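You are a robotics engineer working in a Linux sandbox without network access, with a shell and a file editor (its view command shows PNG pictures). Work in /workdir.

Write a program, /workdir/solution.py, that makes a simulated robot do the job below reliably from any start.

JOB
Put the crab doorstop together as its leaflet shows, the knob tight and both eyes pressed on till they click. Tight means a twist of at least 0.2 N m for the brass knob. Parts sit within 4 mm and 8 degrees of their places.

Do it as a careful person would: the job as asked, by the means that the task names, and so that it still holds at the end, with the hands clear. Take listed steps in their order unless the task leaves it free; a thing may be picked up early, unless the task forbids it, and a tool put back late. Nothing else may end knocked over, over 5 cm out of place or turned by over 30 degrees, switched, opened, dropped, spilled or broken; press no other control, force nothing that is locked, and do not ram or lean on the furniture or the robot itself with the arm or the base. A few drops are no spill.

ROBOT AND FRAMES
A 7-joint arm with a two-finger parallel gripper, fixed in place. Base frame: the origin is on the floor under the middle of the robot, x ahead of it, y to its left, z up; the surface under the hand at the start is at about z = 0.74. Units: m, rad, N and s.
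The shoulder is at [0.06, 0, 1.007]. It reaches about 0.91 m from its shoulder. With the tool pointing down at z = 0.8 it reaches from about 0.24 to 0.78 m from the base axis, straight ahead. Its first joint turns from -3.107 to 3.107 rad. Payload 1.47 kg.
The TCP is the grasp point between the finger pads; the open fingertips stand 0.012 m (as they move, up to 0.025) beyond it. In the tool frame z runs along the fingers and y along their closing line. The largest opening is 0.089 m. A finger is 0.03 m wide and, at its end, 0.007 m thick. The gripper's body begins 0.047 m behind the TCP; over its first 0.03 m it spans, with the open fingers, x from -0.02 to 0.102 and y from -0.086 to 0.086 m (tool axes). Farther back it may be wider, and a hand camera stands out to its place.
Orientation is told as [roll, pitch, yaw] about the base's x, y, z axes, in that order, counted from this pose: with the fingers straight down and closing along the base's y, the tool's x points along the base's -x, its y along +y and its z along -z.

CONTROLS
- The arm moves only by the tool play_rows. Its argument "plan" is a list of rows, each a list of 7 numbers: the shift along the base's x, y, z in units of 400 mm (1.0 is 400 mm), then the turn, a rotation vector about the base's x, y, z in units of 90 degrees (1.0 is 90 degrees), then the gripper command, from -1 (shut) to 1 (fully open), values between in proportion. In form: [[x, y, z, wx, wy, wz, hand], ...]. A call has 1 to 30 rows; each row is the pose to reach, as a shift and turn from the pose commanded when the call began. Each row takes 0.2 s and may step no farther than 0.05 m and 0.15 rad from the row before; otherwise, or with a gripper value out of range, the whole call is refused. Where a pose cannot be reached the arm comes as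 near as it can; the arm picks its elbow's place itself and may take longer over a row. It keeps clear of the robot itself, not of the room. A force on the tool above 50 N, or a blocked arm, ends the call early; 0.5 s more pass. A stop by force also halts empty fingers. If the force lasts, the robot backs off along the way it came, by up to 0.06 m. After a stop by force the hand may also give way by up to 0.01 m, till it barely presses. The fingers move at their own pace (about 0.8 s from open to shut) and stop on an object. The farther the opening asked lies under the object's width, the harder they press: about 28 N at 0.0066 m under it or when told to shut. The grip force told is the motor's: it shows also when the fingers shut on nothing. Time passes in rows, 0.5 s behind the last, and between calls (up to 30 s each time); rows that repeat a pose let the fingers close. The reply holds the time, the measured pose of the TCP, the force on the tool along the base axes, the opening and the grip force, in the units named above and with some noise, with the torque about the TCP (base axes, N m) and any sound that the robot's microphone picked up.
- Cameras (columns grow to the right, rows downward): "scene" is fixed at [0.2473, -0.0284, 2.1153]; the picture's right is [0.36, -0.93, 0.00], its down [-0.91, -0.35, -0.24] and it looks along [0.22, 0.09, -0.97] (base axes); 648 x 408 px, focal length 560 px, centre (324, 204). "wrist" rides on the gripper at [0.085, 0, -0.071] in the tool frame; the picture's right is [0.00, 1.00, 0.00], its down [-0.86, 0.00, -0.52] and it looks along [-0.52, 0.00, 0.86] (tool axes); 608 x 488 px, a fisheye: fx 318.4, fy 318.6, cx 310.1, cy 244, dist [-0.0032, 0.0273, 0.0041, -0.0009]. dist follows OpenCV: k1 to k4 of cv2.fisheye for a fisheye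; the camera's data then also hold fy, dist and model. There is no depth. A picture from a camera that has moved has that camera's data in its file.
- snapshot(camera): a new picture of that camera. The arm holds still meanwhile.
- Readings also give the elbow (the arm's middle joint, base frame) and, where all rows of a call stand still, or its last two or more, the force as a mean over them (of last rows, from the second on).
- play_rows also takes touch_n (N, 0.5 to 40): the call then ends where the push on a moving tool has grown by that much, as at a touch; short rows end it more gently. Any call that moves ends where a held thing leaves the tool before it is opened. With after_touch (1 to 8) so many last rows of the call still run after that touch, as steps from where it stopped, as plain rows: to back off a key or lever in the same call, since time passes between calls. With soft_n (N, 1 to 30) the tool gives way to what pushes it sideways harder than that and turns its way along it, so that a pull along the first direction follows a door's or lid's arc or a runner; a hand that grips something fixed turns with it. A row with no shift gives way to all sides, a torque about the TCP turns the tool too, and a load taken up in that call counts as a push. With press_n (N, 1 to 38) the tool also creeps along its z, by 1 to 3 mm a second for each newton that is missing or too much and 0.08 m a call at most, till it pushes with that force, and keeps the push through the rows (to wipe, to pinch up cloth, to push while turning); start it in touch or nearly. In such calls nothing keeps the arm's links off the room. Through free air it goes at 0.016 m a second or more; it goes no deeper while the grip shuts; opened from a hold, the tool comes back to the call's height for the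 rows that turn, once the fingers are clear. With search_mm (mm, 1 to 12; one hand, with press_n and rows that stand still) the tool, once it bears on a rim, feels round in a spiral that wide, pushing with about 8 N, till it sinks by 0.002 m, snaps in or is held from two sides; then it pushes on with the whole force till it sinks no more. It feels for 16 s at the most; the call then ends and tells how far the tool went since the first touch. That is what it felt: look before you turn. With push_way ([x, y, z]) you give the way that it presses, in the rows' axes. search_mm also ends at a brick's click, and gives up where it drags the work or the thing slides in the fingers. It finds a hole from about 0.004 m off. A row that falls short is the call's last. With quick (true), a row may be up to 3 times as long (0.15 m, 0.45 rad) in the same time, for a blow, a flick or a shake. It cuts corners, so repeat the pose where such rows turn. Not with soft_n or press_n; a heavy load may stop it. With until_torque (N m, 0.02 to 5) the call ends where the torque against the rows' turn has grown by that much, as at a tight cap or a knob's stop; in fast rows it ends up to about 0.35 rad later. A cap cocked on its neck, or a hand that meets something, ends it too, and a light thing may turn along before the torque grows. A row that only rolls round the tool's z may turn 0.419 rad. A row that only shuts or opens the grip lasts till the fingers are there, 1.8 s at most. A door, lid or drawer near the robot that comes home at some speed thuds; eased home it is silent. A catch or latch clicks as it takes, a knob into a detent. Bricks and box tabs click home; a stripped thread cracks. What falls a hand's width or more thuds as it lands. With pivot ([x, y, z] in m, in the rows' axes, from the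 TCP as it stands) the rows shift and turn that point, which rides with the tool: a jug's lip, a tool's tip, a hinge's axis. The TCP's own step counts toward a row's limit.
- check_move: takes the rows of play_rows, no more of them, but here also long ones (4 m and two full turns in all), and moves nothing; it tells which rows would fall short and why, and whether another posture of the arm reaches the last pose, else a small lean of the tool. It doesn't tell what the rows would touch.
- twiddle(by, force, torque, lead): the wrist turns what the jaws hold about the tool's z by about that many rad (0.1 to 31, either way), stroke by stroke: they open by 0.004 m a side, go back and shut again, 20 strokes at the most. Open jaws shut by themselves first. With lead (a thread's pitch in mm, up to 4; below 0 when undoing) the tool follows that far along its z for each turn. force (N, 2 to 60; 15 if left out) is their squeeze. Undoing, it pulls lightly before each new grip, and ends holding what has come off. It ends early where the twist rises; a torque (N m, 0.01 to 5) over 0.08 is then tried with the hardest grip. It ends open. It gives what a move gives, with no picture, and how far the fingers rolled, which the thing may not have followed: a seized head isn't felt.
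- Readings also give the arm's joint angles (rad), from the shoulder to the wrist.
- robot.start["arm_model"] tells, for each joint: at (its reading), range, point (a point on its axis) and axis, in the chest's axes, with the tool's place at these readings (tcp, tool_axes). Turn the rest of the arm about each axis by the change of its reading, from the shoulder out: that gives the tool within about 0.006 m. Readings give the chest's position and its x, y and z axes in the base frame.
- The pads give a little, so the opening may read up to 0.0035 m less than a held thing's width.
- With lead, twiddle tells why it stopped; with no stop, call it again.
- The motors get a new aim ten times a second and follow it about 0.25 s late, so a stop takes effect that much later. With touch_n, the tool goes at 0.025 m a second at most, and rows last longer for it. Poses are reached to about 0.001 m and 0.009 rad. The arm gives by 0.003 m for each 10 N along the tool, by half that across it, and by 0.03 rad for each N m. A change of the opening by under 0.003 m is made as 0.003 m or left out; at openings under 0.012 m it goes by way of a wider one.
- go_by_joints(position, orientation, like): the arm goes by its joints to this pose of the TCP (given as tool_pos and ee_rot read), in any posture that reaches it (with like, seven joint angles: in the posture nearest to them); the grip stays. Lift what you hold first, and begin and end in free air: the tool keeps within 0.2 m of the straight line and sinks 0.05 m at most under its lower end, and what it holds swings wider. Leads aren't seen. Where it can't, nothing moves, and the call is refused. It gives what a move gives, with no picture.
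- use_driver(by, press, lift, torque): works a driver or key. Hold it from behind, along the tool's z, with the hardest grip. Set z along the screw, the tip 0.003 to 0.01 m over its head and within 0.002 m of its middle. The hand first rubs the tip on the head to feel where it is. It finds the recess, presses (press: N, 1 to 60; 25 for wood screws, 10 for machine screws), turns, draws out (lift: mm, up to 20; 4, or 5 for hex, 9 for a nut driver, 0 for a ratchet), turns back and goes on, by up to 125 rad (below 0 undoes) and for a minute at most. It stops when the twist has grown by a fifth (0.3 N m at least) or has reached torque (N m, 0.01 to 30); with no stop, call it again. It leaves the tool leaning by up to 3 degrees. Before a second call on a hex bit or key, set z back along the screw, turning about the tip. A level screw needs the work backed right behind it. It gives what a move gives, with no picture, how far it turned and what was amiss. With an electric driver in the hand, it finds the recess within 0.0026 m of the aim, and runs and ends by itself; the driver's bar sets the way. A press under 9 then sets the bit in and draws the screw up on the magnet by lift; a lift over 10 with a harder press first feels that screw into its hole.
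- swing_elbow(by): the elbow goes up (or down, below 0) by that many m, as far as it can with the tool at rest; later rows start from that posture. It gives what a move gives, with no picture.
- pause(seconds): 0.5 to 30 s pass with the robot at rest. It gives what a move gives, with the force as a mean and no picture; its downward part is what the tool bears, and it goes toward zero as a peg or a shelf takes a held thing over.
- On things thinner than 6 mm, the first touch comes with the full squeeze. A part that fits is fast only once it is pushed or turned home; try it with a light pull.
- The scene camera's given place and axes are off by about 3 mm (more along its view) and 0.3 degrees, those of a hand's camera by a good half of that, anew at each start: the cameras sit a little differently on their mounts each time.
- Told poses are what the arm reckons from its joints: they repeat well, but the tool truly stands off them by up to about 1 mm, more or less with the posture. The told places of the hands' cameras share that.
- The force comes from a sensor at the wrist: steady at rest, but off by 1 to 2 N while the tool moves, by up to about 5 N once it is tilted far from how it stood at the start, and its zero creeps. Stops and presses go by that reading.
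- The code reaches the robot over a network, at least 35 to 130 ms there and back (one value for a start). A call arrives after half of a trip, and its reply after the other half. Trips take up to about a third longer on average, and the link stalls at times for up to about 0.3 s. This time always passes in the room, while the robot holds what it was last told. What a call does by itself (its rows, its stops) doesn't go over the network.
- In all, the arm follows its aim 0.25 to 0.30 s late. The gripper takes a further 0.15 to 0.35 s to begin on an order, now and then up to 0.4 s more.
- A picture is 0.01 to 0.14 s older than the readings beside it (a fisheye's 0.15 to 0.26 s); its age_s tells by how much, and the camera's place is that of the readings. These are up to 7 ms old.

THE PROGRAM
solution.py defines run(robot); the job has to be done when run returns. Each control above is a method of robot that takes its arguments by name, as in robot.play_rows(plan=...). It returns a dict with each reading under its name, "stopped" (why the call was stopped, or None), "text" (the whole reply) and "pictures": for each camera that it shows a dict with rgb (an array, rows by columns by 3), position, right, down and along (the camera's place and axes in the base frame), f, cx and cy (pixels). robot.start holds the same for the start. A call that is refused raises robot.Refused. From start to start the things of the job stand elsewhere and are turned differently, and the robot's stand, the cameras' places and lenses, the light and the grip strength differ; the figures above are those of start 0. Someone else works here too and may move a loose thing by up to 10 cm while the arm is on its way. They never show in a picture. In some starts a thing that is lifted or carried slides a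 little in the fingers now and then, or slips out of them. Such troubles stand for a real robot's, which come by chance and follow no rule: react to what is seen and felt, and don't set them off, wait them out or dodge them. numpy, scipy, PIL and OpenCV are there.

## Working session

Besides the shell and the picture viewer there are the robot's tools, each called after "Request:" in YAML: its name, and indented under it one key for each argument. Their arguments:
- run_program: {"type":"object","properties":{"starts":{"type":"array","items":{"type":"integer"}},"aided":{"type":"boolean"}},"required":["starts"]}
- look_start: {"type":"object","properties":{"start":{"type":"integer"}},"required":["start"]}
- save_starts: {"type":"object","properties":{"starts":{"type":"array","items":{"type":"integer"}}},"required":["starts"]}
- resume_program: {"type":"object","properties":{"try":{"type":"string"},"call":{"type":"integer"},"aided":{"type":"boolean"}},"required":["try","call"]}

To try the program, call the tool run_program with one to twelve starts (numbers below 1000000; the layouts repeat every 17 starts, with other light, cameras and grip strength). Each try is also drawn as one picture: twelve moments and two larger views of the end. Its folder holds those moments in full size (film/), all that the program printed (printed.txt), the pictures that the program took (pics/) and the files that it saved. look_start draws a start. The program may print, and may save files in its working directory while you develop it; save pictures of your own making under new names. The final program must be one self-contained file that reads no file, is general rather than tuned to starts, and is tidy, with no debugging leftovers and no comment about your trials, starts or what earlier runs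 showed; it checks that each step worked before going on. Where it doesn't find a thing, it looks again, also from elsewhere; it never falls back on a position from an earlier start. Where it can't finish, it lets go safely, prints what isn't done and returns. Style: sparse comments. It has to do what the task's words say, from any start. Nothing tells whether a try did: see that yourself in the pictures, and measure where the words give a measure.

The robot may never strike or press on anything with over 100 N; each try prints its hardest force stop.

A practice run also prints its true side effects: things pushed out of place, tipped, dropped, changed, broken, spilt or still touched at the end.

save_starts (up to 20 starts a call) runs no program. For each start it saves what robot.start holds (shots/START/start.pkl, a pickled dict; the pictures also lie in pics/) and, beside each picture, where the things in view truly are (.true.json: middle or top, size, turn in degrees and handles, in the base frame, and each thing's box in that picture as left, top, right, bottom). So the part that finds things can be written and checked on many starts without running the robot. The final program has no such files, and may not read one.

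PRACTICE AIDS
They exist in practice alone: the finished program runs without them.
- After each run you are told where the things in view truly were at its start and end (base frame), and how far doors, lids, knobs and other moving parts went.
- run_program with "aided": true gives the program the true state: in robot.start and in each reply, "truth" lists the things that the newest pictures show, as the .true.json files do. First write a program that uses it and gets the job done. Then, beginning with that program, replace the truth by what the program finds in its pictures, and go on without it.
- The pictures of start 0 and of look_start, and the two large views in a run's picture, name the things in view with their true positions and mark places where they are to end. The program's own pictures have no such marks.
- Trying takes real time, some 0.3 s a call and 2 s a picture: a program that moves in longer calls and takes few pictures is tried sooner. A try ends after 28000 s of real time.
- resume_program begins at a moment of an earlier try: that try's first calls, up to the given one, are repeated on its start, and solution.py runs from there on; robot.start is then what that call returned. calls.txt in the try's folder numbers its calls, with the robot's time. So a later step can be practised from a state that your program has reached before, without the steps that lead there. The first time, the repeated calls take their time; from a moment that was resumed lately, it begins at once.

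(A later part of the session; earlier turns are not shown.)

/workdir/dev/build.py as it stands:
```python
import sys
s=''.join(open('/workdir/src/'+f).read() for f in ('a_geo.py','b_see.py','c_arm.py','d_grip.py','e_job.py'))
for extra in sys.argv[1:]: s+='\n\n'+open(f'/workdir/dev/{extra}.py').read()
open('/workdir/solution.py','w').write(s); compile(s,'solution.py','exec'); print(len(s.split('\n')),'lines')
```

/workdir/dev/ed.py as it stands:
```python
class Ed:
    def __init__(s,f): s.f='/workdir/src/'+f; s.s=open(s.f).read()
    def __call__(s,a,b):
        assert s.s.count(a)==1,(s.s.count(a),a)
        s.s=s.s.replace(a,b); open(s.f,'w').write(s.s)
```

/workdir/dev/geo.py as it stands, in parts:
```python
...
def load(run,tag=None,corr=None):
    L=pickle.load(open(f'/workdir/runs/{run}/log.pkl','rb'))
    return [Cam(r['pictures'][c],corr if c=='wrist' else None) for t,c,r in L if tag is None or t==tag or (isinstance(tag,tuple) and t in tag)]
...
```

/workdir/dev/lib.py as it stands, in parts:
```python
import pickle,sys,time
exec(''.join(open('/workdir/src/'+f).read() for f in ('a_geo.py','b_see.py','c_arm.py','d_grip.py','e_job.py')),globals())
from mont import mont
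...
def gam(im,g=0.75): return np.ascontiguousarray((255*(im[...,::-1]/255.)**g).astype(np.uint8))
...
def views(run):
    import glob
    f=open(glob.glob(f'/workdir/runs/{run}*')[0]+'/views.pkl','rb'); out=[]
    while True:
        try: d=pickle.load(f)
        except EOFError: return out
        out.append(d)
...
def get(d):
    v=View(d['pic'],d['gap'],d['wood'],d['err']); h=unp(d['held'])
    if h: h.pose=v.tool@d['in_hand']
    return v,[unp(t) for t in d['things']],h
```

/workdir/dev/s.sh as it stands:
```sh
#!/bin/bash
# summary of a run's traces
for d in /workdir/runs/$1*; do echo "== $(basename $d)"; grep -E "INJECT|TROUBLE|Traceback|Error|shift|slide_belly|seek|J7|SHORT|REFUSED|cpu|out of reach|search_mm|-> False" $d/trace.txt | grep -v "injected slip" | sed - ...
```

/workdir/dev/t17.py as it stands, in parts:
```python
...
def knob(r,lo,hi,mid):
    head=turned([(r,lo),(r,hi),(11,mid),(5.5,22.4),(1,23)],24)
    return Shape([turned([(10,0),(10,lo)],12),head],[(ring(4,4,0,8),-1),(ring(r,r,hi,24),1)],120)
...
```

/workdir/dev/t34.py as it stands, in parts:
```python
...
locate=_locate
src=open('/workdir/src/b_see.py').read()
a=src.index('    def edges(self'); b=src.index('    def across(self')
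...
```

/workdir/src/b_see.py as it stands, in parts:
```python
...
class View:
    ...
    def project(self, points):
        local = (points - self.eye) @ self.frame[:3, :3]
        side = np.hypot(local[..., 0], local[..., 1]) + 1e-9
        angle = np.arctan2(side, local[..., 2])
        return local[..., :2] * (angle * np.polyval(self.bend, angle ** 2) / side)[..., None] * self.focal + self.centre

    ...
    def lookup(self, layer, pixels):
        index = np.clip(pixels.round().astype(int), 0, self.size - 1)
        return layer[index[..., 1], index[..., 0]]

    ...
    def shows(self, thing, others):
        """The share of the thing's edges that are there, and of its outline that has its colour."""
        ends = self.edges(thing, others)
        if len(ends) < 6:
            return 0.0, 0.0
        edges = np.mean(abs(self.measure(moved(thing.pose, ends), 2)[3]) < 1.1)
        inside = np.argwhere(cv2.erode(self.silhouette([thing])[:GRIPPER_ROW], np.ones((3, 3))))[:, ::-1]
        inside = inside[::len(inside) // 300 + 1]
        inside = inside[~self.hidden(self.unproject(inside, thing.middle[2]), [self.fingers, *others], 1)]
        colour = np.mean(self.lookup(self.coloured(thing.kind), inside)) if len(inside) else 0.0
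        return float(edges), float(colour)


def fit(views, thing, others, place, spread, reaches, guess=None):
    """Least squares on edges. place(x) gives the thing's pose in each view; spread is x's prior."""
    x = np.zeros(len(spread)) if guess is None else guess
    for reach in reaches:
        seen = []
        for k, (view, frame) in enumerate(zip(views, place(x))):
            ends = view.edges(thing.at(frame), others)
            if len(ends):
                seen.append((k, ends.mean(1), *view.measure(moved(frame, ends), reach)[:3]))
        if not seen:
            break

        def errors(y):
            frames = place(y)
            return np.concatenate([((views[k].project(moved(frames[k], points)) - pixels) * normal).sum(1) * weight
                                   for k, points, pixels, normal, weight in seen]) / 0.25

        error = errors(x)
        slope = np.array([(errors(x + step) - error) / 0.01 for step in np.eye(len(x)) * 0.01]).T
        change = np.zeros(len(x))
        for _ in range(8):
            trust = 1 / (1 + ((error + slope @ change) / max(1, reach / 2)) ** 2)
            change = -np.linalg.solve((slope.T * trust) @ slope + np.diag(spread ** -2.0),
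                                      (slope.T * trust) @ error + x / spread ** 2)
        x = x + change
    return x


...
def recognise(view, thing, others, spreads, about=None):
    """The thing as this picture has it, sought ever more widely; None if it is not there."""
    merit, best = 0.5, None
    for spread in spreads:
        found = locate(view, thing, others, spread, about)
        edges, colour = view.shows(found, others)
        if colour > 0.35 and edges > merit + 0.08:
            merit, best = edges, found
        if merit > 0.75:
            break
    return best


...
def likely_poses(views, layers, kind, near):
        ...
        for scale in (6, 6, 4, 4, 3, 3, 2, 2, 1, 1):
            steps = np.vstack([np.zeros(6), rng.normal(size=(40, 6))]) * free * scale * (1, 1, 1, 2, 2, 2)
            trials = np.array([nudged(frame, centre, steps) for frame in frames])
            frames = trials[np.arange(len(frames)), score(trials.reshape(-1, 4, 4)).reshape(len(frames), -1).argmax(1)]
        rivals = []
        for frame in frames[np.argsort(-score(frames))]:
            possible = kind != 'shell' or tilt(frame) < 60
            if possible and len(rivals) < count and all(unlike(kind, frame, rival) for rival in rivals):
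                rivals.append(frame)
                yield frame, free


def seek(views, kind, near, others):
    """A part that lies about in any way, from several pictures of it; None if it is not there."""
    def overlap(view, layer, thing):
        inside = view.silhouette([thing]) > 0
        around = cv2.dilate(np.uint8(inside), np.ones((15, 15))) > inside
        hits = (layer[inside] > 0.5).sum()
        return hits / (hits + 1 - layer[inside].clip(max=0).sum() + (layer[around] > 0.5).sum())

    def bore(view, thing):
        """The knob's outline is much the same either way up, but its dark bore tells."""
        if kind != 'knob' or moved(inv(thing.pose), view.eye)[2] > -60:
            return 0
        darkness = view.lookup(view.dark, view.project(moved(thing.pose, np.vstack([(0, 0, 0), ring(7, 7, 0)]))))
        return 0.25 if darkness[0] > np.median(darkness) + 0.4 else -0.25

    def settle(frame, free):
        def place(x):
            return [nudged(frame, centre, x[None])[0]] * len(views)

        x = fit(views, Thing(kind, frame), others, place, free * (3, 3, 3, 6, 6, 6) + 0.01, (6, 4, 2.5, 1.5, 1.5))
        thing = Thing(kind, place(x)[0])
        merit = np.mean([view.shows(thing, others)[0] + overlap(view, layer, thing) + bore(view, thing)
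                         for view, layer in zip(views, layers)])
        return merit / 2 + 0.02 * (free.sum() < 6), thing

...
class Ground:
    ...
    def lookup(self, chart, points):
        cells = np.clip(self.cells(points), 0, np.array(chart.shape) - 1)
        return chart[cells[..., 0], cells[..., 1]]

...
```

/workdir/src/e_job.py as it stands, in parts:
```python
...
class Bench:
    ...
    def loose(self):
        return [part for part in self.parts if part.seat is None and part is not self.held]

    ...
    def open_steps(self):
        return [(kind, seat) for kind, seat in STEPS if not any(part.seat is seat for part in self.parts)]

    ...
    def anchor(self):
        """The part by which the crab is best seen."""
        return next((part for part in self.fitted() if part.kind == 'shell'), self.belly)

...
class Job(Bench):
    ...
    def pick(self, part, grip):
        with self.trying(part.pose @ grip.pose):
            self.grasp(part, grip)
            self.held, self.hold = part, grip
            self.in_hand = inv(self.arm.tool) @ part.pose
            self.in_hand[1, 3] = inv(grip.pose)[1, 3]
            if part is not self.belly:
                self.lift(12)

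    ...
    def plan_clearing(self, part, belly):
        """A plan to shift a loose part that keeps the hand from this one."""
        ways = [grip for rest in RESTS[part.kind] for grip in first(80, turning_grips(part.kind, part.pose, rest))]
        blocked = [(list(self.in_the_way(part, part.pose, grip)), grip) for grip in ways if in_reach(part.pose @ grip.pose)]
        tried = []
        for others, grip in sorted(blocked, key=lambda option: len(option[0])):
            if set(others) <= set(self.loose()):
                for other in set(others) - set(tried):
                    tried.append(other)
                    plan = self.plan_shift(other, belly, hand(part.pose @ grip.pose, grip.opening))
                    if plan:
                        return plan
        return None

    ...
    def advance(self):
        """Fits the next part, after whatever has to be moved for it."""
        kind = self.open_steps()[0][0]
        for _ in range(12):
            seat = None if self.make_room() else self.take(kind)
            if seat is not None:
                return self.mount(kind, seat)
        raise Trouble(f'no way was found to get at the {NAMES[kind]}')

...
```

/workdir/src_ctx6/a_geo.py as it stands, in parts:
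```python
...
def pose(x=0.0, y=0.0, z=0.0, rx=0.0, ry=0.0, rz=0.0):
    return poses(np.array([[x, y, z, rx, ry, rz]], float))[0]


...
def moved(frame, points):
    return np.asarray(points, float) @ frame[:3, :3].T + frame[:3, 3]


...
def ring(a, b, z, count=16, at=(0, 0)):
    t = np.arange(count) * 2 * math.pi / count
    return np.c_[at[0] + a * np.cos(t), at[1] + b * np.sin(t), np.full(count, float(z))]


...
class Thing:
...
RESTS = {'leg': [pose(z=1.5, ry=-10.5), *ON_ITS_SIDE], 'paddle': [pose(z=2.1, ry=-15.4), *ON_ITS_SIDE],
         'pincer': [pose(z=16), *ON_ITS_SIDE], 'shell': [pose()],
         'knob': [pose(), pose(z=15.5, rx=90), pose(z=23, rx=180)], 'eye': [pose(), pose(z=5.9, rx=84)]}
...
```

```bash
cd /workdir; python - <<'E'
exec(open('dev/ed.py').read())
rep=Ed('e_job.py')
rep("""        \"\"\"A plan to shift a loose part that keeps the hand from this one.\"\"\"""","""        \"\"\"A plan to shift another part that keeps the hand from this one.\"\"\"""")
rep("""        tried = []
        for others, grip in sorted(blocked, key=lambda option: len(option[0])):
            if set(others) <= set(self.loose()):
""","""        movable, tried = self.parts if self.anchor() is self.belly else self.loose(), []
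        for others, grip in sorted(blocked, key=lambda option: sum(1 + (t.seat is not None) for t in option[0])):
            if set(others) <= set(movable):
""")
rep("""            self.held, self.hold = part, grip
""","""            self.held, self.hold, part.seat = part, grip, None
""")
rep("""        kind = self.open_steps()[0][0]
        for _ in range(12):
            seat =""","""        for _ in range(12):
            kind = self.open_steps()[0][0]
            seat =""")
E
python dev/build.py dev inj
```

```text
1856 lines
```

Request:
run_program:
  starts: [9,10,14,15,1,3,6,7]

```text
start 9: the program ran to its end; ended at 1216 s after 725 calls; force stops 0; side effects: none; picture: runs/021_start9/film.png
truly, at the start (base frame, m): walking leg middle [0.494, 0.248, 0.775], turned -150.0 degrees; swimming paddle middle [0.512, 0.219, 0.769], turned -150.0 degrees; walking leg middle [0.529, 0.188, 0.775], turned -150.0 degrees; pincer middle [0.538, 0.152, 0.778], turned -150.0 degrees; walking leg middle [0.563, 0.127, 0.775], turned -150.0 degrees; walking leg middle [0.495, -0.067, 0.775], turned -159.0 degrees; pincer middle [0.499, -0.103, 0.778], turned -159.0 degrees; walking leg middle [0.52, -0.132, 0.775], turned -159.0 degrees; walking leg middle [0.533, -0.165, 0.775], turned -159.0 degrees; swimming paddle middle [0.547, -0.197, 0.769], turned -159.0 degrees; carapace middle [0.719, 0.276, 0.752], turned -107.0 degrees; brass knob middle [0.753, -0.135, 0.751], turned -78.0 degrees; crab eye middle [0.793, -0.199, 0.752], turned -66.0 degrees; crab eye middle [0.676, -0.321, 0.752], turned -104.0 degrees; peg board middle [0.511, -0.136, 0.755], turned -69.0 degrees
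truly, at the end (base frame, m): walking leg middle [0.758, 0.129, 0.769], turned 63.0 degrees; swimming paddle middle [0.787, 0.089, 0.763], turned 31.0 degrees; walking leg middle [0.718, 0.143, 0.769], turned 88.0 degrees; pincer middle [0.633, 0.093, 0.772], turned 153.0 degrees; walking leg middle [0.676, 0.131, 0.769], turned 115.0 degrees; walking leg middle [0.676, -0.057, 0.769], turned -115.0 degrees; pincer middle [0.634, -0.02, 0.772], turned -151.0 degrees; walking leg middle [0.719, -0.068, 0.769], turned -87.0 degrees; walking leg middle [0.759, -0.053, 0.769], turned -61.0 degrees; swimming paddle middle [0.788, -0.013, 0.763], turned -30.0 degrees; carapace middle [0.716, 0.037, 0.782], turned -90.0 degrees; brass knob middle [0.715, 0.037, 0.806], turned -101.0 degrees; crab eye middle [0.674, 0.054, 0.796], turned -66.0 degrees; crab eye middle [0.674, 0.02, 0.796], turned -103.0 degrees; peg board middle [0.519, 0.183, 0.755], turned -60.0 degrees; green pane middle [0.575, 0.49, 0.795], turned 0.0 degrees
The crab doorstop is together.

start 10: the program ran to its end; ended at 2580 s after 1470 calls; force stops 0; side effects: none; picture: runs/021_start10/film.png
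truly, at the start (base frame, m): walking leg middle [0.538, 0.272, 0.775], turned 173.0 degrees; swimming paddle middle [0.535, 0.237, 0.769], turned 173.0 degrees; walking leg middle [0.529, 0.202, 0.775], turned 173.0 degrees; pincer middle [0.515, 0.169, 0.778], turned 173.0 degrees; walking leg middle [0.52, 0.133, 0.775], turned 173.0 degrees; walking leg middle [0.585, -0.126, 0.775], turned 177.0 degrees; pincer middle [0.574, -0.161, 0.778], turned 177.0 degrees; walking leg middle [0.582, -0.196, 0.775], turned 177.0 degrees; walking leg middle [0.58, -0.231, 0.775], turned 177.0 degrees; swimming paddle middle [0.579, -0.266, 0.769], turned 177.0 degrees; carapace middle [0.68, 0.289, 0.752], turned -94.0 degrees; brass knob middle [0.696, -0.156, 0.751], turned -77.0 degrees; crab eye middle [0.794, -0.225, 0.752], turned -62.0 degrees; crab eye middle [0.708, -0.263, 0.752], turned -107.0 degrees; peg board middle [0.518, 0.204, 0.755], turned -97.0 degrees
truly, at the end (base frame, m): 
Stopped: the brass knob does not go on. Not fitted: brass knob, eye, eye

start 14: the program ran to its end; ended at 1226 s after 715 calls; force stops 0; side effects: none; picture: runs/021_start14/film.png
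truly, at the start (base frame, m): walking leg middle [0.559, 0.383, 0.775], turned -154.0 degrees; swimming paddle middle [0.576, 0.352, 0.769], turned -154.0 degrees; walking leg middle [0.59, 0.32, 0.775], turned -154.0 degrees; pincer middle [0.597, 0.284, 0.778], turned -154.0 degrees; walking leg middle [0.62, 0.257, 0.775], turned -154.0 degrees; walking leg middle [0.578, -0.133, 0.775], turned 174.0 degrees; pincer middle [0.565, -0.167, 0.778], turned 174.0 degrees; walking leg middle [0.571, -0.203, 0.775], turned 174.0 degrees; walking leg middle [0.567, -0.237, 0.775], turned 174.0 degrees; swimming paddle middle [0.565, -0.272, 0.769], turned 174.0 degrees; carapace middle [0.753, 0.294, 0.752], turned -88.0 degrees; brass knob middle [0.684, -0.111, 0.751], turned -98.0 degrees; crab eye middle [0.758, -0.216, 0.752], turned -67.0 degrees; crab eye middle [0.808, -0.228, 0.752], turned -124.0 degrees; peg board middle [0.561, -0.202, 0.755], turned -96.0 degrees; crab belly middle [0.72, 0.04, 0.775], turned -90.0 degrees
truly, at the end (base frame, m): walking leg middle [0.763, -0.052, 0.769], turned -62.0 degrees; swimming paddle middle [0.792, 0.091, 0.763], turned 30.0 degrees; walking leg middle [0.763, 0.131, 0.769], turned 62.0 degrees; pincer middle [0.638, 0.096, 0.772], turned 152.0 degrees; walking leg middle [0.722, 0.145, 0.769], turned 88.0 degrees; walking leg middle [0.681, 0.133, 0.769], turned 115.0 degrees; pincer middle [0.638, -0.017, 0.772], turned -152.0 degrees; walking leg middle [0.681, -0.054, 0.769], turned -115.0 degrees; walking leg middle [0.722, -0.066, 0.769], turned -88.0 degrees; swimming paddle middle [0.792, -0.012, 0.763], turned -30.0 degrees; carapace middle [0.721, 0.039, 0.782], turned -90.0 degrees; brass knob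 middle [0.72, 0.04, 0.806], turned -124.0 degrees; crab eye middle [0.678, 0.022, 0.796], turned -67.0 degrees; crab eye middle [0.678, 0.056, 0.796], turned -125.0 degrees; peg board middle [0.58, 0.315, 0.755], turned -64.0 degrees; green pane middle [0.575, 0.49, 0.795], turned 0.0 degrees
The crab doorstop is together.

start 15: the program ran to its end; ended at 982 s after 648 calls; force stops 0; side effects: none; picture: runs/021_start15/film.png
truly, at the start (base frame, m): walking leg middle [0.608, 0.345, 0.775], turned 178.0 degrees; swimming paddle middle [0.609, 0.31, 0.769], turned 178.0 degrees; walking leg middle [0.606, 0.275, 0.775], turned 178.0 degrees; pincer middle [0.596, 0.24, 0.778], turned 178.0 degrees; walking leg middle [0.604, 0.205, 0.775], turned 178.0 degrees; walking leg middle [0.631, -0.152, 0.775], turned 149.0 degrees; pincer middle [0.605, -0.177, 0.778], turned 149.0 degrees; walking leg middle [0.595, -0.212, 0.775], turned 149.0 degrees; walking leg middle [0.578, -0.242, 0.775], turned 149.0 degrees; swimming paddle middle [0.561, -0.273, 0.769], turned 149.0 degrees; carapace middle [0.745, 0.317, 0.752], turned -86.0 degrees; brass knob middle [0.627, -0.056, 0.751], turned -63.0 degrees; crab eye middle [0.808, -0.231, 0.752], turned -75.0 degrees; crab eye middle [0.768, -0.297, 0.752], turned -60.0 degrees
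truly, at the end (base frame, m): walking leg middle [0.763, 0.131, 0.769], turned 62.0 degrees; swimming paddle middle [0.792, -0.011, 0.763], turned -29.0 degrees; walking leg middle [0.723, 0.146, 0.769], turned 88.0 degrees; pincer middle [0.638, 0.096, 0.772], turned 152.0 degrees; walking leg middle [0.68, 0.134, 0.769], turned 115.0 degrees; walking leg middle [0.682, -0.055, 0.769], turned -114.0 degrees; pincer middle [0.637, -0.016, 0.772], turned -154.0 degrees; walking leg middle [0.721, -0.066, 0.769], turned -90.0 degrees; walking leg middle [0.763, -0.051, 0.769], turned -62.0 degrees; swimming paddle middle [0.792, 0.091, 0.763], turned 30.0 degrees; carapace middle [0.721, 0.04, 0.783], turned -89.0 degrees; brass knob middle [0.655, -0.06, 0.755], turned 136.0 degrees; crab eye middle [0.808, -0.231, 0.752], turned -75.0 degrees; crab eye middle [0.768, -0.297, 0.752], turned -60.0 degrees; peg board middle [0.586, -0.207, 0.755], turned -121.0 degrees; crab belly middle [0.72, 0.04, 0.775], turned -90.0 degrees
Stopped: there is no way to move the brass knob. Not fitted: brass knob, eye, eye

start 1: the program ran to its end; ended at 1154 s after 687 calls; force stops 0; side effects: none; picture: runs/021_start1/film.png
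truly, at the start (base frame, m): walking leg middle [0.461, 0.309, 0.775], turned -151.0 degrees; swimming paddle middle [0.479, 0.279, 0.769], turned -151.0 degrees; walking leg middle [0.495, 0.248, 0.775], turned -151.0 degrees; pincer middle [0.504, 0.213, 0.778], turned -151.0 degrees; walking leg middle [0.529, 0.187, 0.775], turned -151.0 degrees; walking leg middle [0.541, -0.156, 0.775], turned 176.0 degrees; pincer middle [0.529, -0.19, 0.778], turned 176.0 degrees; walking leg middle [0.536, -0.225, 0.775], turned 176.0 degrees; walking leg middle [0.534, -0.26, 0.775], turned 176.0 degrees; swimming paddle middle [0.533, -0.295, 0.769], turned 176.0 degrees; carapace middle [0.744, 0.349, 0.752], turned -101.0 degrees; brass knob middle [0.777, -0.082, 0.751], turned -106.0 degrees; crab eye middle [0.806, -0.251, 0.752], turned -83.0 degrees; crab eye middle [0.7, -0.309, 0.752], turned -87.0 degrees; peg board middle [0.526, -0.225, 0.755], turned -94.0 degrees
truly, at the end (base frame, m): walking leg middle [0.737, 0.12, 0.769], turned 63.0 degrees; swimming paddle middle [0.767, 0.081, 0.763], turned 31.0 degrees; walking leg middle [0.697, 0.134, 0.769], turned 89.0 degrees; pincer middle [0.613, 0.084, 0.772], turned 153.0 degrees; walking leg middle [0.655, 0.122, 0.769], turned 116.0 degrees; walking leg middle [0.658, -0.066, 0.769], turned -114.0 degrees; pincer middle [0.614, -0.029, 0.772], turned -151.0 degrees; walking leg middle [0.74, -0.062, 0.769], turned -61.0 degrees; walking leg middle [0.7, -0.077, 0.769], turned -87.0 degrees; swimming paddle middle [0.768, -0.022, 0.763], turned -29.0 degrees; carapace middle [0.696, 0.029, 0.782], turned -90.0 degrees; brass knob middle [0.696, 0.029, 0.806], turned -127.0 degrees; crab eye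 middle [0.653, 0.045, 0.796], turned -80.0 degrees; crab eye middle [0.653, 0.011, 0.796], turned -88.0 degrees; peg board middle [0.486, 0.243, 0.755], turned -61.0 degrees; green pane middle [0.568, 0.516, 0.795], turned -1.0 degrees
The crab doorstop is together.

start 3: the program ran to its end; ended at 5158 s after 3583 calls; force stops 0; side effects: none; picture: runs/021_start3/film.png
truly, at the start (base frame, m): walking leg middle [0.524, 0.253, 0.775], turned -156.0 degrees; swimming paddle middle [0.539, 0.222, 0.769], turned -156.0 degrees; walking leg middle [0.552, 0.189, 0.775], turned -156.0 degrees; pincer middle [0.557, 0.153, 0.778], turned -156.0 degrees; walking leg middle [0.58, 0.125, 0.775], turned -156.0 degrees; walking leg middle [0.65, -0.119, 0.775], turned 158.0 degrees; pincer middle [0.628, -0.148, 0.778], turned 158.0 degrees; walking leg middle [0.624, -0.184, 0.775], turned 158.0 degrees; walking leg middle [0.61, -0.216, 0.775], turned 158.0 degrees; swimming paddle middle [0.598, -0.249, 0.769], turned 158.0 degrees; carapace middle [0.731, 0.314, 0.752], turned -91.0 degrees; brass knob middle [0.757, -0.197, 0.751], turned -88.0 degrees; crab eye middle [0.764, -0.143, 0.752], turned -121.0 degrees; crab eye middle [0.811, -0.274, 0.752], turned -75.0 degrees; peg board middle [0.614, -0.18, 0.755], turned -112.0 degrees
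truly, at the end (base frame, m): walking leg middle [0.75, 0.135, 0.769], turned 63.0 degrees; swimming paddle middle [0.779, -0.009, 0.763], turned -31.0 degrees; walking leg middle [0.709, 0.149, 0.769], turned 89.0 degrees; pincer middle [0.557, 0.153, 0.778], turned -156.0 degrees; walking leg middle [0.667, 0.137, 0.769], turned 116.0 degrees; walking leg middle [0.667, -0.05, 0.769], turned -116.0 degrees; pincer middle [0.628, -0.148, 0.778], turned 158.0 degrees; walking leg middle [0.709, -0.062, 0.769], turned -89.0 degrees; walking leg middle [0.75, -0.048, 0.769], turned -63.0 degrees; swimming paddle middle [0.556, 0.041, 0.758], turned -151.0 degrees; carapace middle [0.731, 0.314, 0.752], turned -91.0 degrees; brass knob middle [0.757, -0.197, 0.751], turned -88.0 degrees; crab eye middle [0.764, -0.143, 0.752], turned -121.0 degrees; crab eye middle [0.811, -0.274, 0.752], turned -75.0 degrees; peg board middle [0.542, 0.185, 0.755], turned -66.0 degrees; peg board middle [0.614, -0.18, 0.755], turned -112.0 degrees
Stopped: no way was found to get at the swimming paddle. Not fitted: swimming paddle, pincer, pincer, carapace, brass knob, eye, eye

start 6: the program ran to its end; ended at 1588 s after 734 calls; force stops 0; side effects: none; picture: runs/021_start6/film.png
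truly, at the start (base frame, m): walking leg middle [0.603, 0.314, 0.775], turned 159.0 degrees; swimming paddle middle [0.591, 0.281, 0.769], turned 159.0 degrees; walking leg middle [0.577, 0.248, 0.775], turned 159.0 degrees; pincer middle [0.556, 0.219, 0.778], turned 159.0 degrees; walking leg middle [0.552, 0.183, 0.775], turned 159.0 degrees; walking leg middle [0.611, -0.179, 0.775], turned 179.0 degrees; pincer middle [0.6, -0.214, 0.778], turned 179.0 degrees; walking leg middle [0.609, -0.249, 0.775], turned 179.0 degrees; walking leg middle [0.608, -0.284, 0.775], turned 179.0 degrees; swimming paddle middle [0.609, -0.319, 0.769], turned 179.0 degrees; carapace middle [0.742, 0.349, 0.752], turned -92.0 degrees; brass knob middle [0.707, -0.172, 0.751], turned -85.0 degrees; crab eye middle [0.683, -0.124, 0.752], turned -102.0 degrees; crab eye middle [0.71, -0.29, 0.752], turned -72.0 degrees; peg board middle [0.568, 0.252, 0.755], turned -111.0 degrees; crab belly middle [0.72, 0.04, 0.775], turned -90.0 degrees
truly, at the end (base frame, m): walking leg middle [0.763, 0.131, 0.769], turned 62.0 degrees; swimming paddle middle [0.792, -0.011, 0.763], turned -30.0 degrees; walking leg middle [0.723, 0.145, 0.769], turned 87.0 degrees; pincer middle [0.637, 0.096, 0.772], turned 152.0 degrees; walking leg middle [0.681, 0.134, 0.769], turned 115.0 degrees; walking leg middle [0.68, -0.054, 0.769], turned -114.0 degrees; pincer middle [0.637, -0.016, 0.772], turned -152.0 degrees; walking leg middle [0.722, -0.066, 0.769], turned -88.0 degrees; walking leg middle [0.763, -0.051, 0.769], turned -61.0 degrees; swimming paddle middle [0.792, 0.091, 0.763], turned 30.0 degrees; carapace middle [0.72, 0.04, 0.782], turned -93.0 degrees; brass knob middle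 [0.72, 0.04, 0.806], turned -86.0 degrees; crab eye middle [0.699, -0.071, 0.752], turned -112.0 degrees; crab eye middle [0.676, 0.025, 0.796], turned -72.0 degrees; crab belly middle [0.72, 0.04, 0.775], turned -90.0 degrees; peg board middle [0.568, 0.252, 0.755], turned -111.0 degrees
Stopped: there is no way to move the eye. Not fitted: eye

start 7: the program ran to its end; ended at 1371 s after 845 calls; force stops 0; side effects: none; picture: runs/021_start7/film.png
truly, at the start (base frame, m): walking leg middle [0.536, 0.26, 0.775], turned 144.0 degrees; swimming paddle middle [0.517, 0.23, 0.769], turned 144.0 degrees; walking leg middle [0.495, 0.203, 0.775], turned 144.0 degrees; pincer middle [0.467, 0.18, 0.778], turned 144.0 degrees; walking leg middle [0.454, 0.146, 0.775], turned 144.0 degrees; walking leg middle [0.575, -0.132, 0.775], turned 154.0 degrees; pincer middle [0.551, -0.159, 0.778], turned 154.0 degrees; walking leg middle [0.545, -0.195, 0.775], turned 154.0 degrees; walking leg middle [0.53, -0.226, 0.775], turned 154.0 degrees; swimming paddle middle [0.516, -0.258, 0.769], turned 154.0 degrees; carapace middle [0.772, 0.285, 0.752], turned -92.0 degrees; brass knob middle [0.782, -0.201, 0.751], turned -53.0 degrees; crab eye middle [0.817, -0.278, 0.752], turned -119.0 degrees; crab eye middle [0.655, -0.228, 0.752], turned -97.0 degrees; peg board middle [0.535, -0.19, 0.755], turned -116.0 degrees; crab belly middle [0.72, 0.04, 0.775], turned -90.0 degrees
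truly, at the end (base frame, m): walking leg middle [0.726, 0.146, 0.769], turned 90.0 degrees; swimming paddle middle [0.792, -0.014, 0.763], turned -32.0 degrees; walking leg middle [0.686, 0.135, 0.769], turned 113.0 degrees; pincer middle [0.642, 0.099, 0.772], turned 150.0 degrees; walking leg middle [0.766, 0.131, 0.769], turned 64.0 degrees; walking leg middle [0.68, -0.053, 0.769], turned -115.0 degrees; pincer middle [0.638, -0.013, 0.772], turned -154.0 degrees; walking leg middle [0.722, -0.065, 0.769], turned -88.0 degrees; walking leg middle [0.763, -0.052, 0.769], turned -62.0 degrees; swimming paddle middle [0.796, 0.089, 0.763], turned 28.0 degrees; carapace middle [0.722, 0.04, 0.782], turned -92.0 degrees; brass knob middle [0.722, 0.04, 0.806], turned -88.0 degrees; crab eye middle [0.68, 0.059, 0.796], turned -103.0 degrees; crab eye middle [0.679, 0.025, 0.796], turned -99.0 degrees; peg board middle [0.486, 0.209, 0.755], turned -126.0 degrees; green pane middle [0.576, 0.492, 0.795], turned 0.0 degrees
The crab doorstop is together.
```

```bash
cd /workdir; for s in 10 15 3 6; do dev/s.sh 021_start$s 130 24 | head -27; done
```

```text
== 021_start10
[ 21 36] slide_belly [709,40,-0,-0,-0,-90]
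[ 84 142] INJECT drop leg[610,167,100,0,-0,149]
[110 184] seek leg [578.94 195.44 15. ] v 18 leg[611,170,7,28,53,145] [44.59 0.76 0.88 0.9 ]
[110 184] shift leg[611,170,7,28,53,145] w12,awk18 [575,57,1,-16,-0,-177]
[155 264] INJECT drop leg[704,-39,100,-0,0,-96]
[181 306] seek leg [710.17 -18.86 15. ] v 30 leg[733,11,21,30,-41,-113] [42.71 0.89 0.78 0]
[181 306] shift leg[733,11,21,30,-41,-113] w10,awk40 [610,34,8,32,-109,-110]
[208 355] shift leg[610,34,8,32,-109,-110] w11,awk29 [607,41,1,-16,-0,-177]
[413 690] TROUBLE the fingers did not get the brass knob
[436 728] seek knob [ 669.99 -208.84 15. ] v 71 knob[672,-211,0,0,0,171] [0. 0.77 0.79 0]
[446 750] INJECT drop knob[708,39,98,0,-0,30]
[472 792] seek knob [677.95 42.12 15. ] v 78 NONE None
[484 817] seek knob [663.69 9.45 15. ] v 82 knob[665,39,45,0,32,175] [21.09 0.68 0.75 0]
[484 817] shift knob[665,39,45,0,32,175] w31,awk14 [604,40,0,0,0,178]
[487 827] TROUBLE the brass knob is not where it was
[510 862] seek knob [678.28 42. 15. ] v 89 NONE None
[520 885] seek knob [676.37 77.1 15. ] v 92 NONE None
[532 911] seek knob [663.77 9.68 15. ] v 96 knob[666,39,46,1,-32,-173] [21.45 0.6 0.63 0]
[532 911] shift knob[666,39,46,1,-32,-173] w31,awk21 [604,40,0,-0,-0,-176]
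[573 999] search [-0, -0, -0]
[573 999] -> False
[582 1026] search [-0, -0, -0]
[582 1026] -> False
[591 1052] search [-0, -0, -0]
Stopped: the brass knob does not go on. Not fitted: brass knob, eye, eye
== 021_start15
[168 280] INJECT drop paddle[719,-25,100,-1,1,58]
[194 323] seek paddle [720.79 -2.24 15. ] v 31 NONE None
[206 348] seek paddle [702.49 -37.03 15. ] v 35 paddle[689,-28,34,-32,-12,46] [33.92 0.96 0.95 0]
[206 348] shift paddle[689,-28,34,-32,-12,46] w12,awk5 [549,-0,2,6,-14,46]
[245 415] INJECT drop paddle[547,-1,91,6,-14,46]
[269 453] seek paddle [528.04 -30.33 15. ] v 47 paddle[500,-50,2,5,-14,41] [15.4 0.86 0.82 0]
[371 616] INJECT drop knob[661,-20,97,-0,0,22]
[397 656] seek knob [651.66 -61.24 15. ] v 69 knob[646,-68,15,40,102,102] [90. 0.56 0.79 0.8 ]
[535 982] cpu 204
Stopped: there is no way to move the brass knob. Not fitted: brass knob, eye, eye
== 021_start3
[ 21 36] slide_belly [705,44,0,0,0,-90]
[165 327] INJECT drop paddle[640,169,100,-0,-0,-109]
[191 367] seek paddle [585.33 88.52 15. ] v 30 paddle[548,114,14,91,-15,-23] [92.22 0.84 0.84 0]
[191 367] shift paddle[548,114,14,91,-15,-23] w14,awk21 [476,73,8,83,-41,-43]
[209 400] shift paddle[476,73,8,83,-41,-43] w40,awk36 [472,67,2,-7,-14,-54]
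[231 448] INJECT drop paddle[472,68,92,-7,-14,-54]
[255 486] seek paddle [488.82 38.96 15. ] v 41 paddle[470,71,2,-7,-14,-55] [15.4 0.7 0.83 0]
[284 546] INJECT drop paddle[705,-61,100,-2,1,74]
[310 589] seek paddle [659.64 -15.9 15. ] v 51 paddle[685,-24,47,34,159,-4] [162.53 0.92 0.89 0]
[310 589] shift paddle[685,-24,47,34,159,-4] w12,awk11 [598,43,46,-50,155,8]
[347 659] seek paddle [585.51 36.21 15. ] v 59 paddle[621,59,15,51,-158,6] [165.95 0.78 0.79 0]
[347 659] slide_belly [709,43,0,0,-0,-90]
[360 684] shift paddle[621,59,15,51,-158,6] w12,awk5 [602,45,15,51,-158,6]
[379 716] shift paddle[602,45,15,51,-158,6] w12,awk5 [602,45,15,51,-158,6]
[397 743] shift paddle[602,45,15,51,-158,6] w12,awk5 [602,45,15,51,-158,6]
[415 771] shift paddle[602,45,15,51,-158,6] w12,awk5 [602,45,15,51,-158,6]
[433 799] shift paddle[602,45,15,51,-158,6] w12,awk5 [602,45,15,51,-158,6]
[451 827] shift paddle[602,45,15,51,-158,6] w12,awk5 [602,45,15,51,-158,6]
[467 853] shift paddle[602,45,15,51,-158,6] w12,awk5 [602,45,15,51,-158,6]
[485 880] shift paddle[602,45,15,51,-158,6] w12,awk5 [602,45,15,51,-158,6]
[501 905] shift paddle[602,45,15,51,-158,6] w12,awk5 [602,45,15,51,-158,6]
[519 932] shift paddle[602,45,15,51,-158,6] w12,awk5 [602,45,15,51,-158,6]
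[549 978] shift paddle[602,45,15,51,-158,6] w12,awk5 [602,45,15,51,-158,6]
[566 1010] shift paddle[602,45,15,51,-158,6] w12,awk5 [602,45,15,51,-158,6]
Stopped: no way was found to get at the swimming paddle. Not fitted: swimming paddle, pinc
== 021_start6
[ 49 88] INJECT drop leg[649,-178,78,0,-0,178]
[ 75 129] seek leg [ 612.36 -176.65 15. ] v 13 leg[648,-179,21,0,-0,177] [0.55 0.87 0.93 0]
[244 403] INJECT drop pincer[648,-214,78,-0,-0,178]
[268 441] seek pincer [ 603.85 -213.13 15. ] v 44 pincer[651,-213,45,-38,0,174] [24.72 0.86 0.93 0]
[276 458] INJECT drop pincer[661,-149,112,26,-1,-171]
[302 500] seek pincer [ 667.82 -135.2 15. ] v 51 pincer[725,-141,8,-23,-116,116] [90. 0.89 0.86 0]
[312 522] seek eye [697.29 -72.21 15. ] v 54 eye[699,-69,0,0,0,-88] [0. 0.68 0.85 0]
[312 522] shift knob[707,-171,-0,-0,0,-0] w31,awk21 [700,-248,0,0,0,-0]
[331 568] shift pincer[725,-141,8,-23,-116,116] w14,awk31 [622,-107,8,-23,-116,116]
[348 594] shift pincer[622,-107,8,-23,-116,116] w57,awk36 [600,-105,16,0,0,158]
[618 1588] cpu 818
Stopped: there is no way to move the eye. Not fitted: eye
```

```bash
cd /workdir; awk -F'[][ ]+' '$2>=532 && $2<=610' runs/021_start10/trace.txt | grep -v found | sed -E 's/ +/ /g; s/grip\((w[0-9.]+,awk[0-9]+),[^)]*\)/\1/' | cut -c1-210 | head -42
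```

```text
[532 911] seek knob [663.77 9.68 15. ] v 96 knob[666.2,39.1,46.1,1.0,-32.9,-173.5] [21.45 0.6 0.63 0.62]
[532 911] shift knob[666.2,39.1,46.1,1.0,-32.9,-173.5] w31,awk21 [604.0,40.0,0.0,-0.0,-0.0,-176.5]
[532 911] pick knob[666.2,39.1,46.1,1.0,-32.9,-173.5] w31,awk21
[536 924] v99 grasp knob[667.1,38.8,46.1,1.1,-32.8,-173.2] d [-0.87 0.29 0.01 -0.01 0. 0.33] shows [0.75 0.92] 52
[539 928] play_rows {'touch_n': 6} z 75.0 F [-0.7 2.2 3.8] Tz -0.03 gap 0.0436 
[540 930] shut on 33.7
[541 931] play_rows {'touch_n': 5} z 84.8 F [-0.1 0.5 -0.2] Tz -0.05 gap 0.0337 
[541 931] set_down [604.0,40.0,0.0,-0.0,-0.0,-176.5]
[544 935] v100 track_held knob[605.6,37.6,35.0,0.0,0.2,-176.6] d [ 3.3 -0.21 1.36 -0.01 0.01 -0.01] shows [0.67 0.2 ] 52
[544 935] v100 track_held knob[605.3,38.3,37.6,-9.6,16.3,-175.6] d [ 7.69 -0.27 0.62 0.11 -12.15 0.05] shows [0.73 0.21] 48
[544 935] v100 track_held knob[605.3,38.3,37.6,-9.7,16.4,-175.6] d [ 7.72 -0.28 0.61 0.1 -12.26 0.05] shows [0.73 0.2 ] 48
[545 939] play_rows {'touch_n': 3} z 37.8 F [ 0.3 -0.1 1.1] Tz -0.02 gap 0.0337 stopped in row 17: touch
[547 942] survey
[556 953] v102 track_crab shell[708.4,39.8,30.1,-0.0,0.0,-90.7] d [ 1. 0.31 0.13 -0. -0. -0.24] shows [0.8 0.93] 191
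[556 953] pick knob[604.0,40.0,0.0,-0.0,-0.0,-176.5] w31,awk0
[560 963] v104 grasp knob[602.4,49.8,0.7,0.0,-0.0,-176.8] d [ 1.02 -9.89 0.67 0.01 0.03 -0.31] shows [0.9 0.93] 52
[562 966] play_rows {'touch_n': 6} z 30.1 F [-0.7 -0.5 4.7] Tz 0.06 gap 0.0422 
[563 968] shut on 31.4
[564 970] play_rows {'touch_n': 5} z 39.8 F [-0.2 0.2 0. ] Tz 0.01 gap 0.0314 
[564 970] mount knob [0.0,0.0,55.0,0.0,0.0,0.0]
[564 970] lower [0.0,0.0,55.0,0.0,0.0,0.0] 
[568 977] v105 track_held knob[707.6,39.9,87.6,-0.0,0.1,29.6] d [-0.22 0.11 -1.86 0.01 -0.14 -0. ] shows [0.69 0.73] 36
[568 977] v105 track_held knob[708.3,39.9,88.8,0.3,1.1,29.6] d [ 0.69 0.06 -2.99 0.05 -1.09 0. ] shows [0.89 0.73] 38
[568 977] v105 track_crab shell[709.0,39.4,30.3,-0.0,-0.0,-90.7] d [ 0.4 0.59 0.28 -0. -0. 0.01] shows [0.79 0.96] 132
[572 982] play_rows {'touch_n': 5} z 96.1 F [-0.1 -0.1 1.1] Tz 0.02 gap 0.0314 stopped in row 4: touch
[573 999] play_rows {'press_n': 6, 'search_mm': 5, 'push_way': [0, 0, -1]} z 95.3 F [-0.8 -1.8 6. ] Tz 0.0 gap 0.0314 the tool went since the first touch: [-0.0054, -0.0009, -0.0009]
[573 999] -> False
[574 1001] play_rows {'touch_n': 5} z 106.5 F [ 0.2 0.1 -0.1] Tz 0.02 gap 0.0314 
[574 1001] lower [0.0,0.0,55.0,0.0,0.0,0.0] 
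[577 1004] v106 track_held knob[706.6,41.2,81.8,0.3,0.2,29.6] d [-0.53 -0.08 -0.09 -0.05 0.01 -0. ] shows [0.84 0.72] 38
[577 1004] v106 track_crab shell[709.1,39.7,30.0,0.0,-0.0,-90.7] d [-0.32 0.09 0.05 0. 0. -0.02] shows [0.79 0.97] 119
[581 1008] play_rows {'touch_n': 5} z 95.8 F [-0.4 0. 1. ] Tz 0.02 gap 0.0314 stopped in row 4: touch
[582 1026] play_rows {'press_n': 6, 'search_mm': 5, 'push_way': [0, 0, -1]} z 95.4 F [ 0.8 -3.9 7.8] Tz 0.01 gap 0.0314 the tool went since the first touch: [-0.0044, -0.0035, -0.0004]
[582 1026] -> False
[583 1027] play_rows {'touch_n': 5} z 106.3 F [0.1 0.1 0. ] Tz 0.02 gap 0.0314 
[583 1027] lower [0.0,0.0,55.0,0.0,0.0,0.0] 
[586 1030] v107 track_held knob[706.5,44.0,81.0,0.2,0.1,29.6] d [ 0.05 0.01 -0.31 -0.06 -0.05 0. ] shows [0.95 0.73] 38
[586 1030] v107 track_crab shell[709.1,39.5,30.1,-0.0,-0.0,-90.7] d [ 0.22 0.04 0.15 0. -0. 0.01] shows [0.81 0.97] 116
[590 1035] play_rows {'touch_n': 5} z 95.2 F [-0.2 0. 1.3] Tz 0.01 gap 0.0314 stopped in row 4: touch
[591 1052] play_rows {'press_n': 6, 'search_mm': 5, 'push_way': [0, 0, -1]} z 94.2 F [ 1.1 -2.9 5.2] Tz 0.01 gap 0.0307 the tool went since the first touch: [-0.0046, -0.0041, -0.0011]
[591 1052] -> False
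[592 1054] play_rows {'touch_n': 5} z 105.6 F [-0.1 0.2 0.1] Tz 0.02 gap 0.0307 
```

```bash
cd /workdir/dev; cat > t36.py <<'E'
exec(open("lib.py").read())
V=views('021_start10')
ims=[]
def crop(v,P,r=70,s=3):
    c=v.project(np.array(P,float)).astype(int); im=cv2.copyMakeBorder(gam(v.rgb),r,r,r,r,0)[c[1]:c[1]+2*r,c[0]:c[0]+2*r]
    return cv2.resize(im,(300,300),interpolation=cv2.INTER_CUBIC)
for k,P in [(96,(666,39,55)),(97,(666,39,55)),(98,(666,39,55)),(99,(666,39,55)),(100,(605,38,45)),(102,(603,48,10)),(104,(603,48,10)),(105,(708,40,95))]:
    ims.append(crop(get(V[k])[0],P))
cv2.imwrite('/tmp/a.png',np.vstack([np.hstack(ims[:4]),np.hstack(ims[4:])]))
E
python t36.py
```

```text
(no output)
```

View /tmp/a.png

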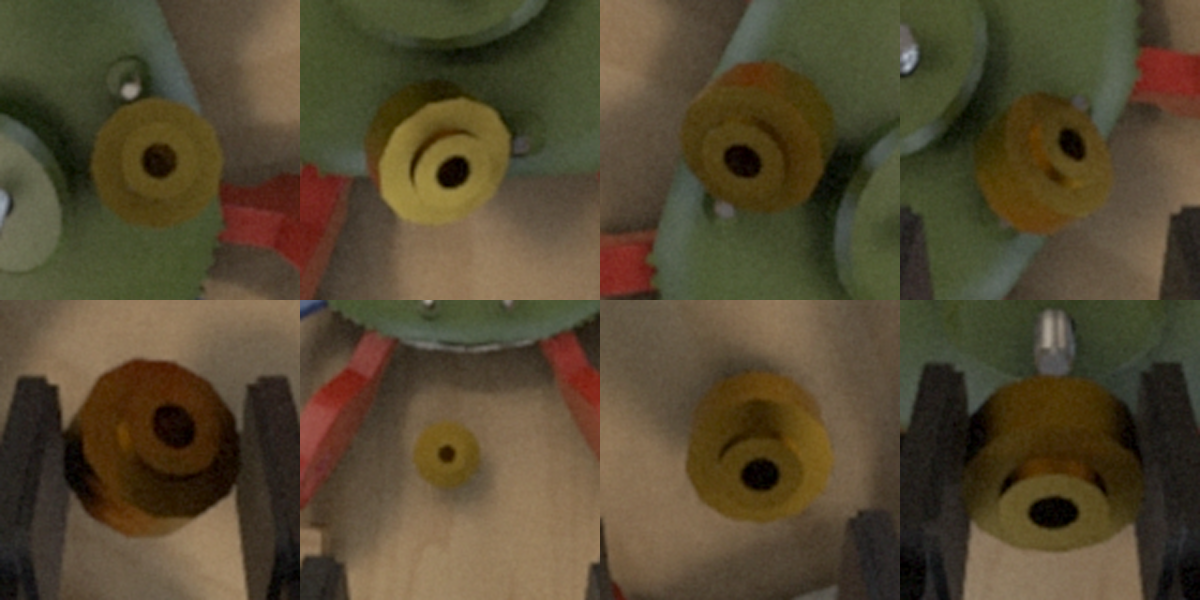

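```bash
cd /workdir/dev; cat > t37.py <<'E'
exec(open("lib.py").read())
import glob,os,re
def spotty(view,knob):
    sight=moved(inv(knob.pose),view.eye); up=sight[2]>0; z=23*up
    out=[]
    for dx,dy in itertools.product((-2,0,2),repeat=2):
        d=view.lookup(view.dark,view.project(moved(knob.pose,np.vstack([(dx,dy,z),ring(7,7,z,8,(dx,dy))]))))
        out.append((d[0]-np.median(d[1:]),d[0]-np.percentile(d[1:],80)))
    return up,out[4][0],max(o[0] for o in out),max(o[1] for o in out),abs(sight[2])/norm(sight)
for d in sorted(glob.glob('/workdir/runs/0[12][0-9]_start*')):
    name=os.path.basename(d)
    if not name.startswith(('014','015','016','017','020','021')) or not os.path.exists(d+'/views.pkl'): continue
    tr=open(d+'/trace.txt').read(); L=list(re.finditer(r'v(\d+) (grasp|confirm) knob\[([^\]]*)\]',tr))
    if not L: continue
    f=open(d+'/views.pkl','rb'); V=[]
    try:
        while len(V)<=int(L[min(len(L),6)-1][1]): V.append(pickle.load(f))
    except EOFError: pass
    o=[]
    for m in L[:6]:
        v,T,h=get(V[int(m[1])]); r=spotty(v,Thing('knob',pose(*map(float,m[3].split(','))))); o.append(f'{"U" if r[0] else "D"}{r[1]:.1f}/{r[2]:.1f}/{r[3]:.1f}')
    print(name,*o)
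E
python t37.py
```

```text
014_start0 U0.1/0.4/0.0
014_start1 U0.0/0.3/-0.1
014_start3 U0.3/0.4/0.1 U0.4/0.4/0.2
014_start4 U-0.1/0.5/-0.0
014_start6 U0.3/0.5/0.3
014_start7 U0.3/0.3/-0.1
017_start0 U0.2/0.5/0.1
017_start4 U0.2/0.4/-0.0 U0.2/0.3/0.0
017_start5 U0.4/0.4/0.1
020_start11 U0.1/0.3/0.0 U0.1/0.2/0.0 U-0.0/0.4/-0.0
020_start12 U0.2/0.4/0.2 U0.3/0.4/0.2
020_start13 U0.4/0.4/0.1 U0.3/0.4/0.0
020_start16 U0.4/0.4/-0.0 U0.2/0.3/0.0
020_start9 U0.1/0.3/0.1 U0.2/0.4/0.2
021_start1 U0.2/0.4/0.3 U0.3/0.4/0.0 U0.1/0.4/0.0
021_start10 U0.2/0.4/0.3 U-0.2/0.2/0.0 U0.2/0.3/0.1 U0.1/0.6/0.5 U1.7/2.0/1.9 U2.2/2.3/2.2
021_start14 U0.0/0.4/0.1 U0.3/0.3/-0.1 U0.2/0.2/-0.1
021_start15 U0.2/0.5/0.1
021_start6 U-0.1/0.4/0.1 U0.0/0.5/0.2 U-0.1/0.5/0.1
021_start7 U0.1/0.6/-0.0 U0.2/0.3/0.1 U-0.1/0.3/-0.1
021_start9 U0.2/0.4/0.1 U0.3/0.3/0.1
```

```bash
cd /workdir/dev; python - <<'E'
exec(open('ed.py').read())
rep=Ed('b_see.py')
rep('''    def bore(view, thing):
        """The knob's outline is much the same either way up, but its dark bore tells."""
        if kind != 'knob' or moved(inv(thing.pose), view.eye)[2] > -60:
            return 0
        darkness = view.lookup(view.dark, view.project(moved(thing.pose, np.vstack([(0, 0, 0), ring(7, 7, 0)]))))
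        return 0.25 if darkness[0] > np.median(darkness) + 0.4 else -0.25

''','')
rep("+ overlap(view, layer, thing) + bore(view, thing)","+ overlap(view, layer, thing) + 0.3 * view.bore(thing)")
rep('''                rivals.append(frame)
                yield frame, free
''','''                rivals.append(frame)
                yield frame, free
                if kind == 'knob' and free.all():
                    yield frame @ RESTS[kind][2], free
''')
rep('''        return float(edges), float(colour)
''','''        return float(edges), float(colour)

    def bore(self, thing):
        """A knob's outline is alike either way up: 1 if its dark bore bears this pose out, -1 if it belies it."""
        if thing.kind != 'knob':
            return 0
        scale = self.focal[0] / norm(thing.middle - self.eye)
        spots = np.vstack([ring(r, r, 0, 1 + 3 * r) for r in range(0, 12, 2)])[:, :2]
        spots = self.project(thing.middle) + scale * spots
        around = self.lookup(self.dark, spots[:, None] + scale * ring(6.5, 6.5, 0, 10)[:, :2])
        depth = self.lookup(self.dark, spots) - np.percentile(around, 85, axis=1)
        mouth = thing.pose[:3, 3]
        facing = thing.pose[:3, 2] @ (mouth - self.eye) / norm(mouth - self.eye)
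        if depth.max() < 0.8:
            return -1 if facing > 0.7 else 0
        return 1 if facing > 0 and norm(spots[depth.argmax()] - self.project(mouth)) < 5 * scale else -1
''')
rep("        if colour > 0.35 and edges > merit + 0.08:","        if colour > 0.35 and edges > merit + 0.08 and view.bore(found) >= 0:")
E
cat > t38.py <<'E'
exec(open("lib.py").read())
import glob,os,re
src=open('/workdir/src/b_see.py').read()
a=src.index('    def bore(self'); b=src.index('def fit(')
import textwrap
ns={}; exec(textwrap.dedent(src[a:b]).replace("        mouth =","    mouth =").replace("    if depth.max() < 0.8:","    global DM; DM=depth.max()\n    if depth.max() < 0.8:"),globals(),ns)
for d in sorted(glob.glob('/workdir/runs/0[12][0-9]_start*')):
    name=os.path.basename(d)
    if not name.startswith(('014','015','016','017','020','021')) or not os.path.exists(d+'/views.pkl'): continue
    tr=open(d+'/trace.txt').read(); L=list({m[1]:m for m in re.finditer(r'v(\d+) (grasp|confirm|track_held) knob\[([^\]]*)\]',tr)}.values())[:9]
    if not L: continue
    f=open(d+'/views.pkl','rb'); V=[]
    try:
        while len(V)<=int(L[-1][1]): V.append(pickle.load(f))
    except EOFError: pass
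    o=[]
    for m in L:
        v,T,h=get(V[int(m[1])]); r=ns['bore'](v,Thing('knob',pose(*map(float,m[3].split(','))))); o.append(f'{m[2][0]}{DM:.1f}{["","+","!"][r]}')
    print(name,*o)
E
python t38.py
```

```text
014_start0 t0.1 c0.2
014_start1 t0.2 t-0.1 c0.2
014_start3 t0.2 t-0.1 c0.2
014_start4 t0.3 c0.2
014_start6 t-0.0 c0.1
014_start7 t-0.1 t-0.0 c0.2
017_start0 t-0.0 c0.2
017_start1 t0.1
017_start4 t0.0 c0.2
017_start5 t0.0 t-0.0 c0.1
020_start11 g0.3 t0.0 g0.3 t-0.0 c0.2
020_start12 g0.2 t0.0 c0.2
020_start13 g0.2 t-0.1 c0.2
020_start16 g0.3 t-0.0 c0.2
020_start9 g0.2 t-0.1 c0.2
021_start1 g0.3 t0.1 g0.1 t-0.1 c0.1
021_start10 g0.2 g0.2 g0.5 g1.6! t1.2! g1.9! t2.1! t2.1! t2.4!
021_start14 g0.1 t0.5 g0.2 t0.0 c0.2
021_start15 g-0.1
021_start6 g0.2 t0.1 g0.3 t-0.1 c0.2
021_start7 g0.1 t0.1 g0.3 t-0.0 c0.3
021_start9 g0.2 t-0.0 c0.2
```

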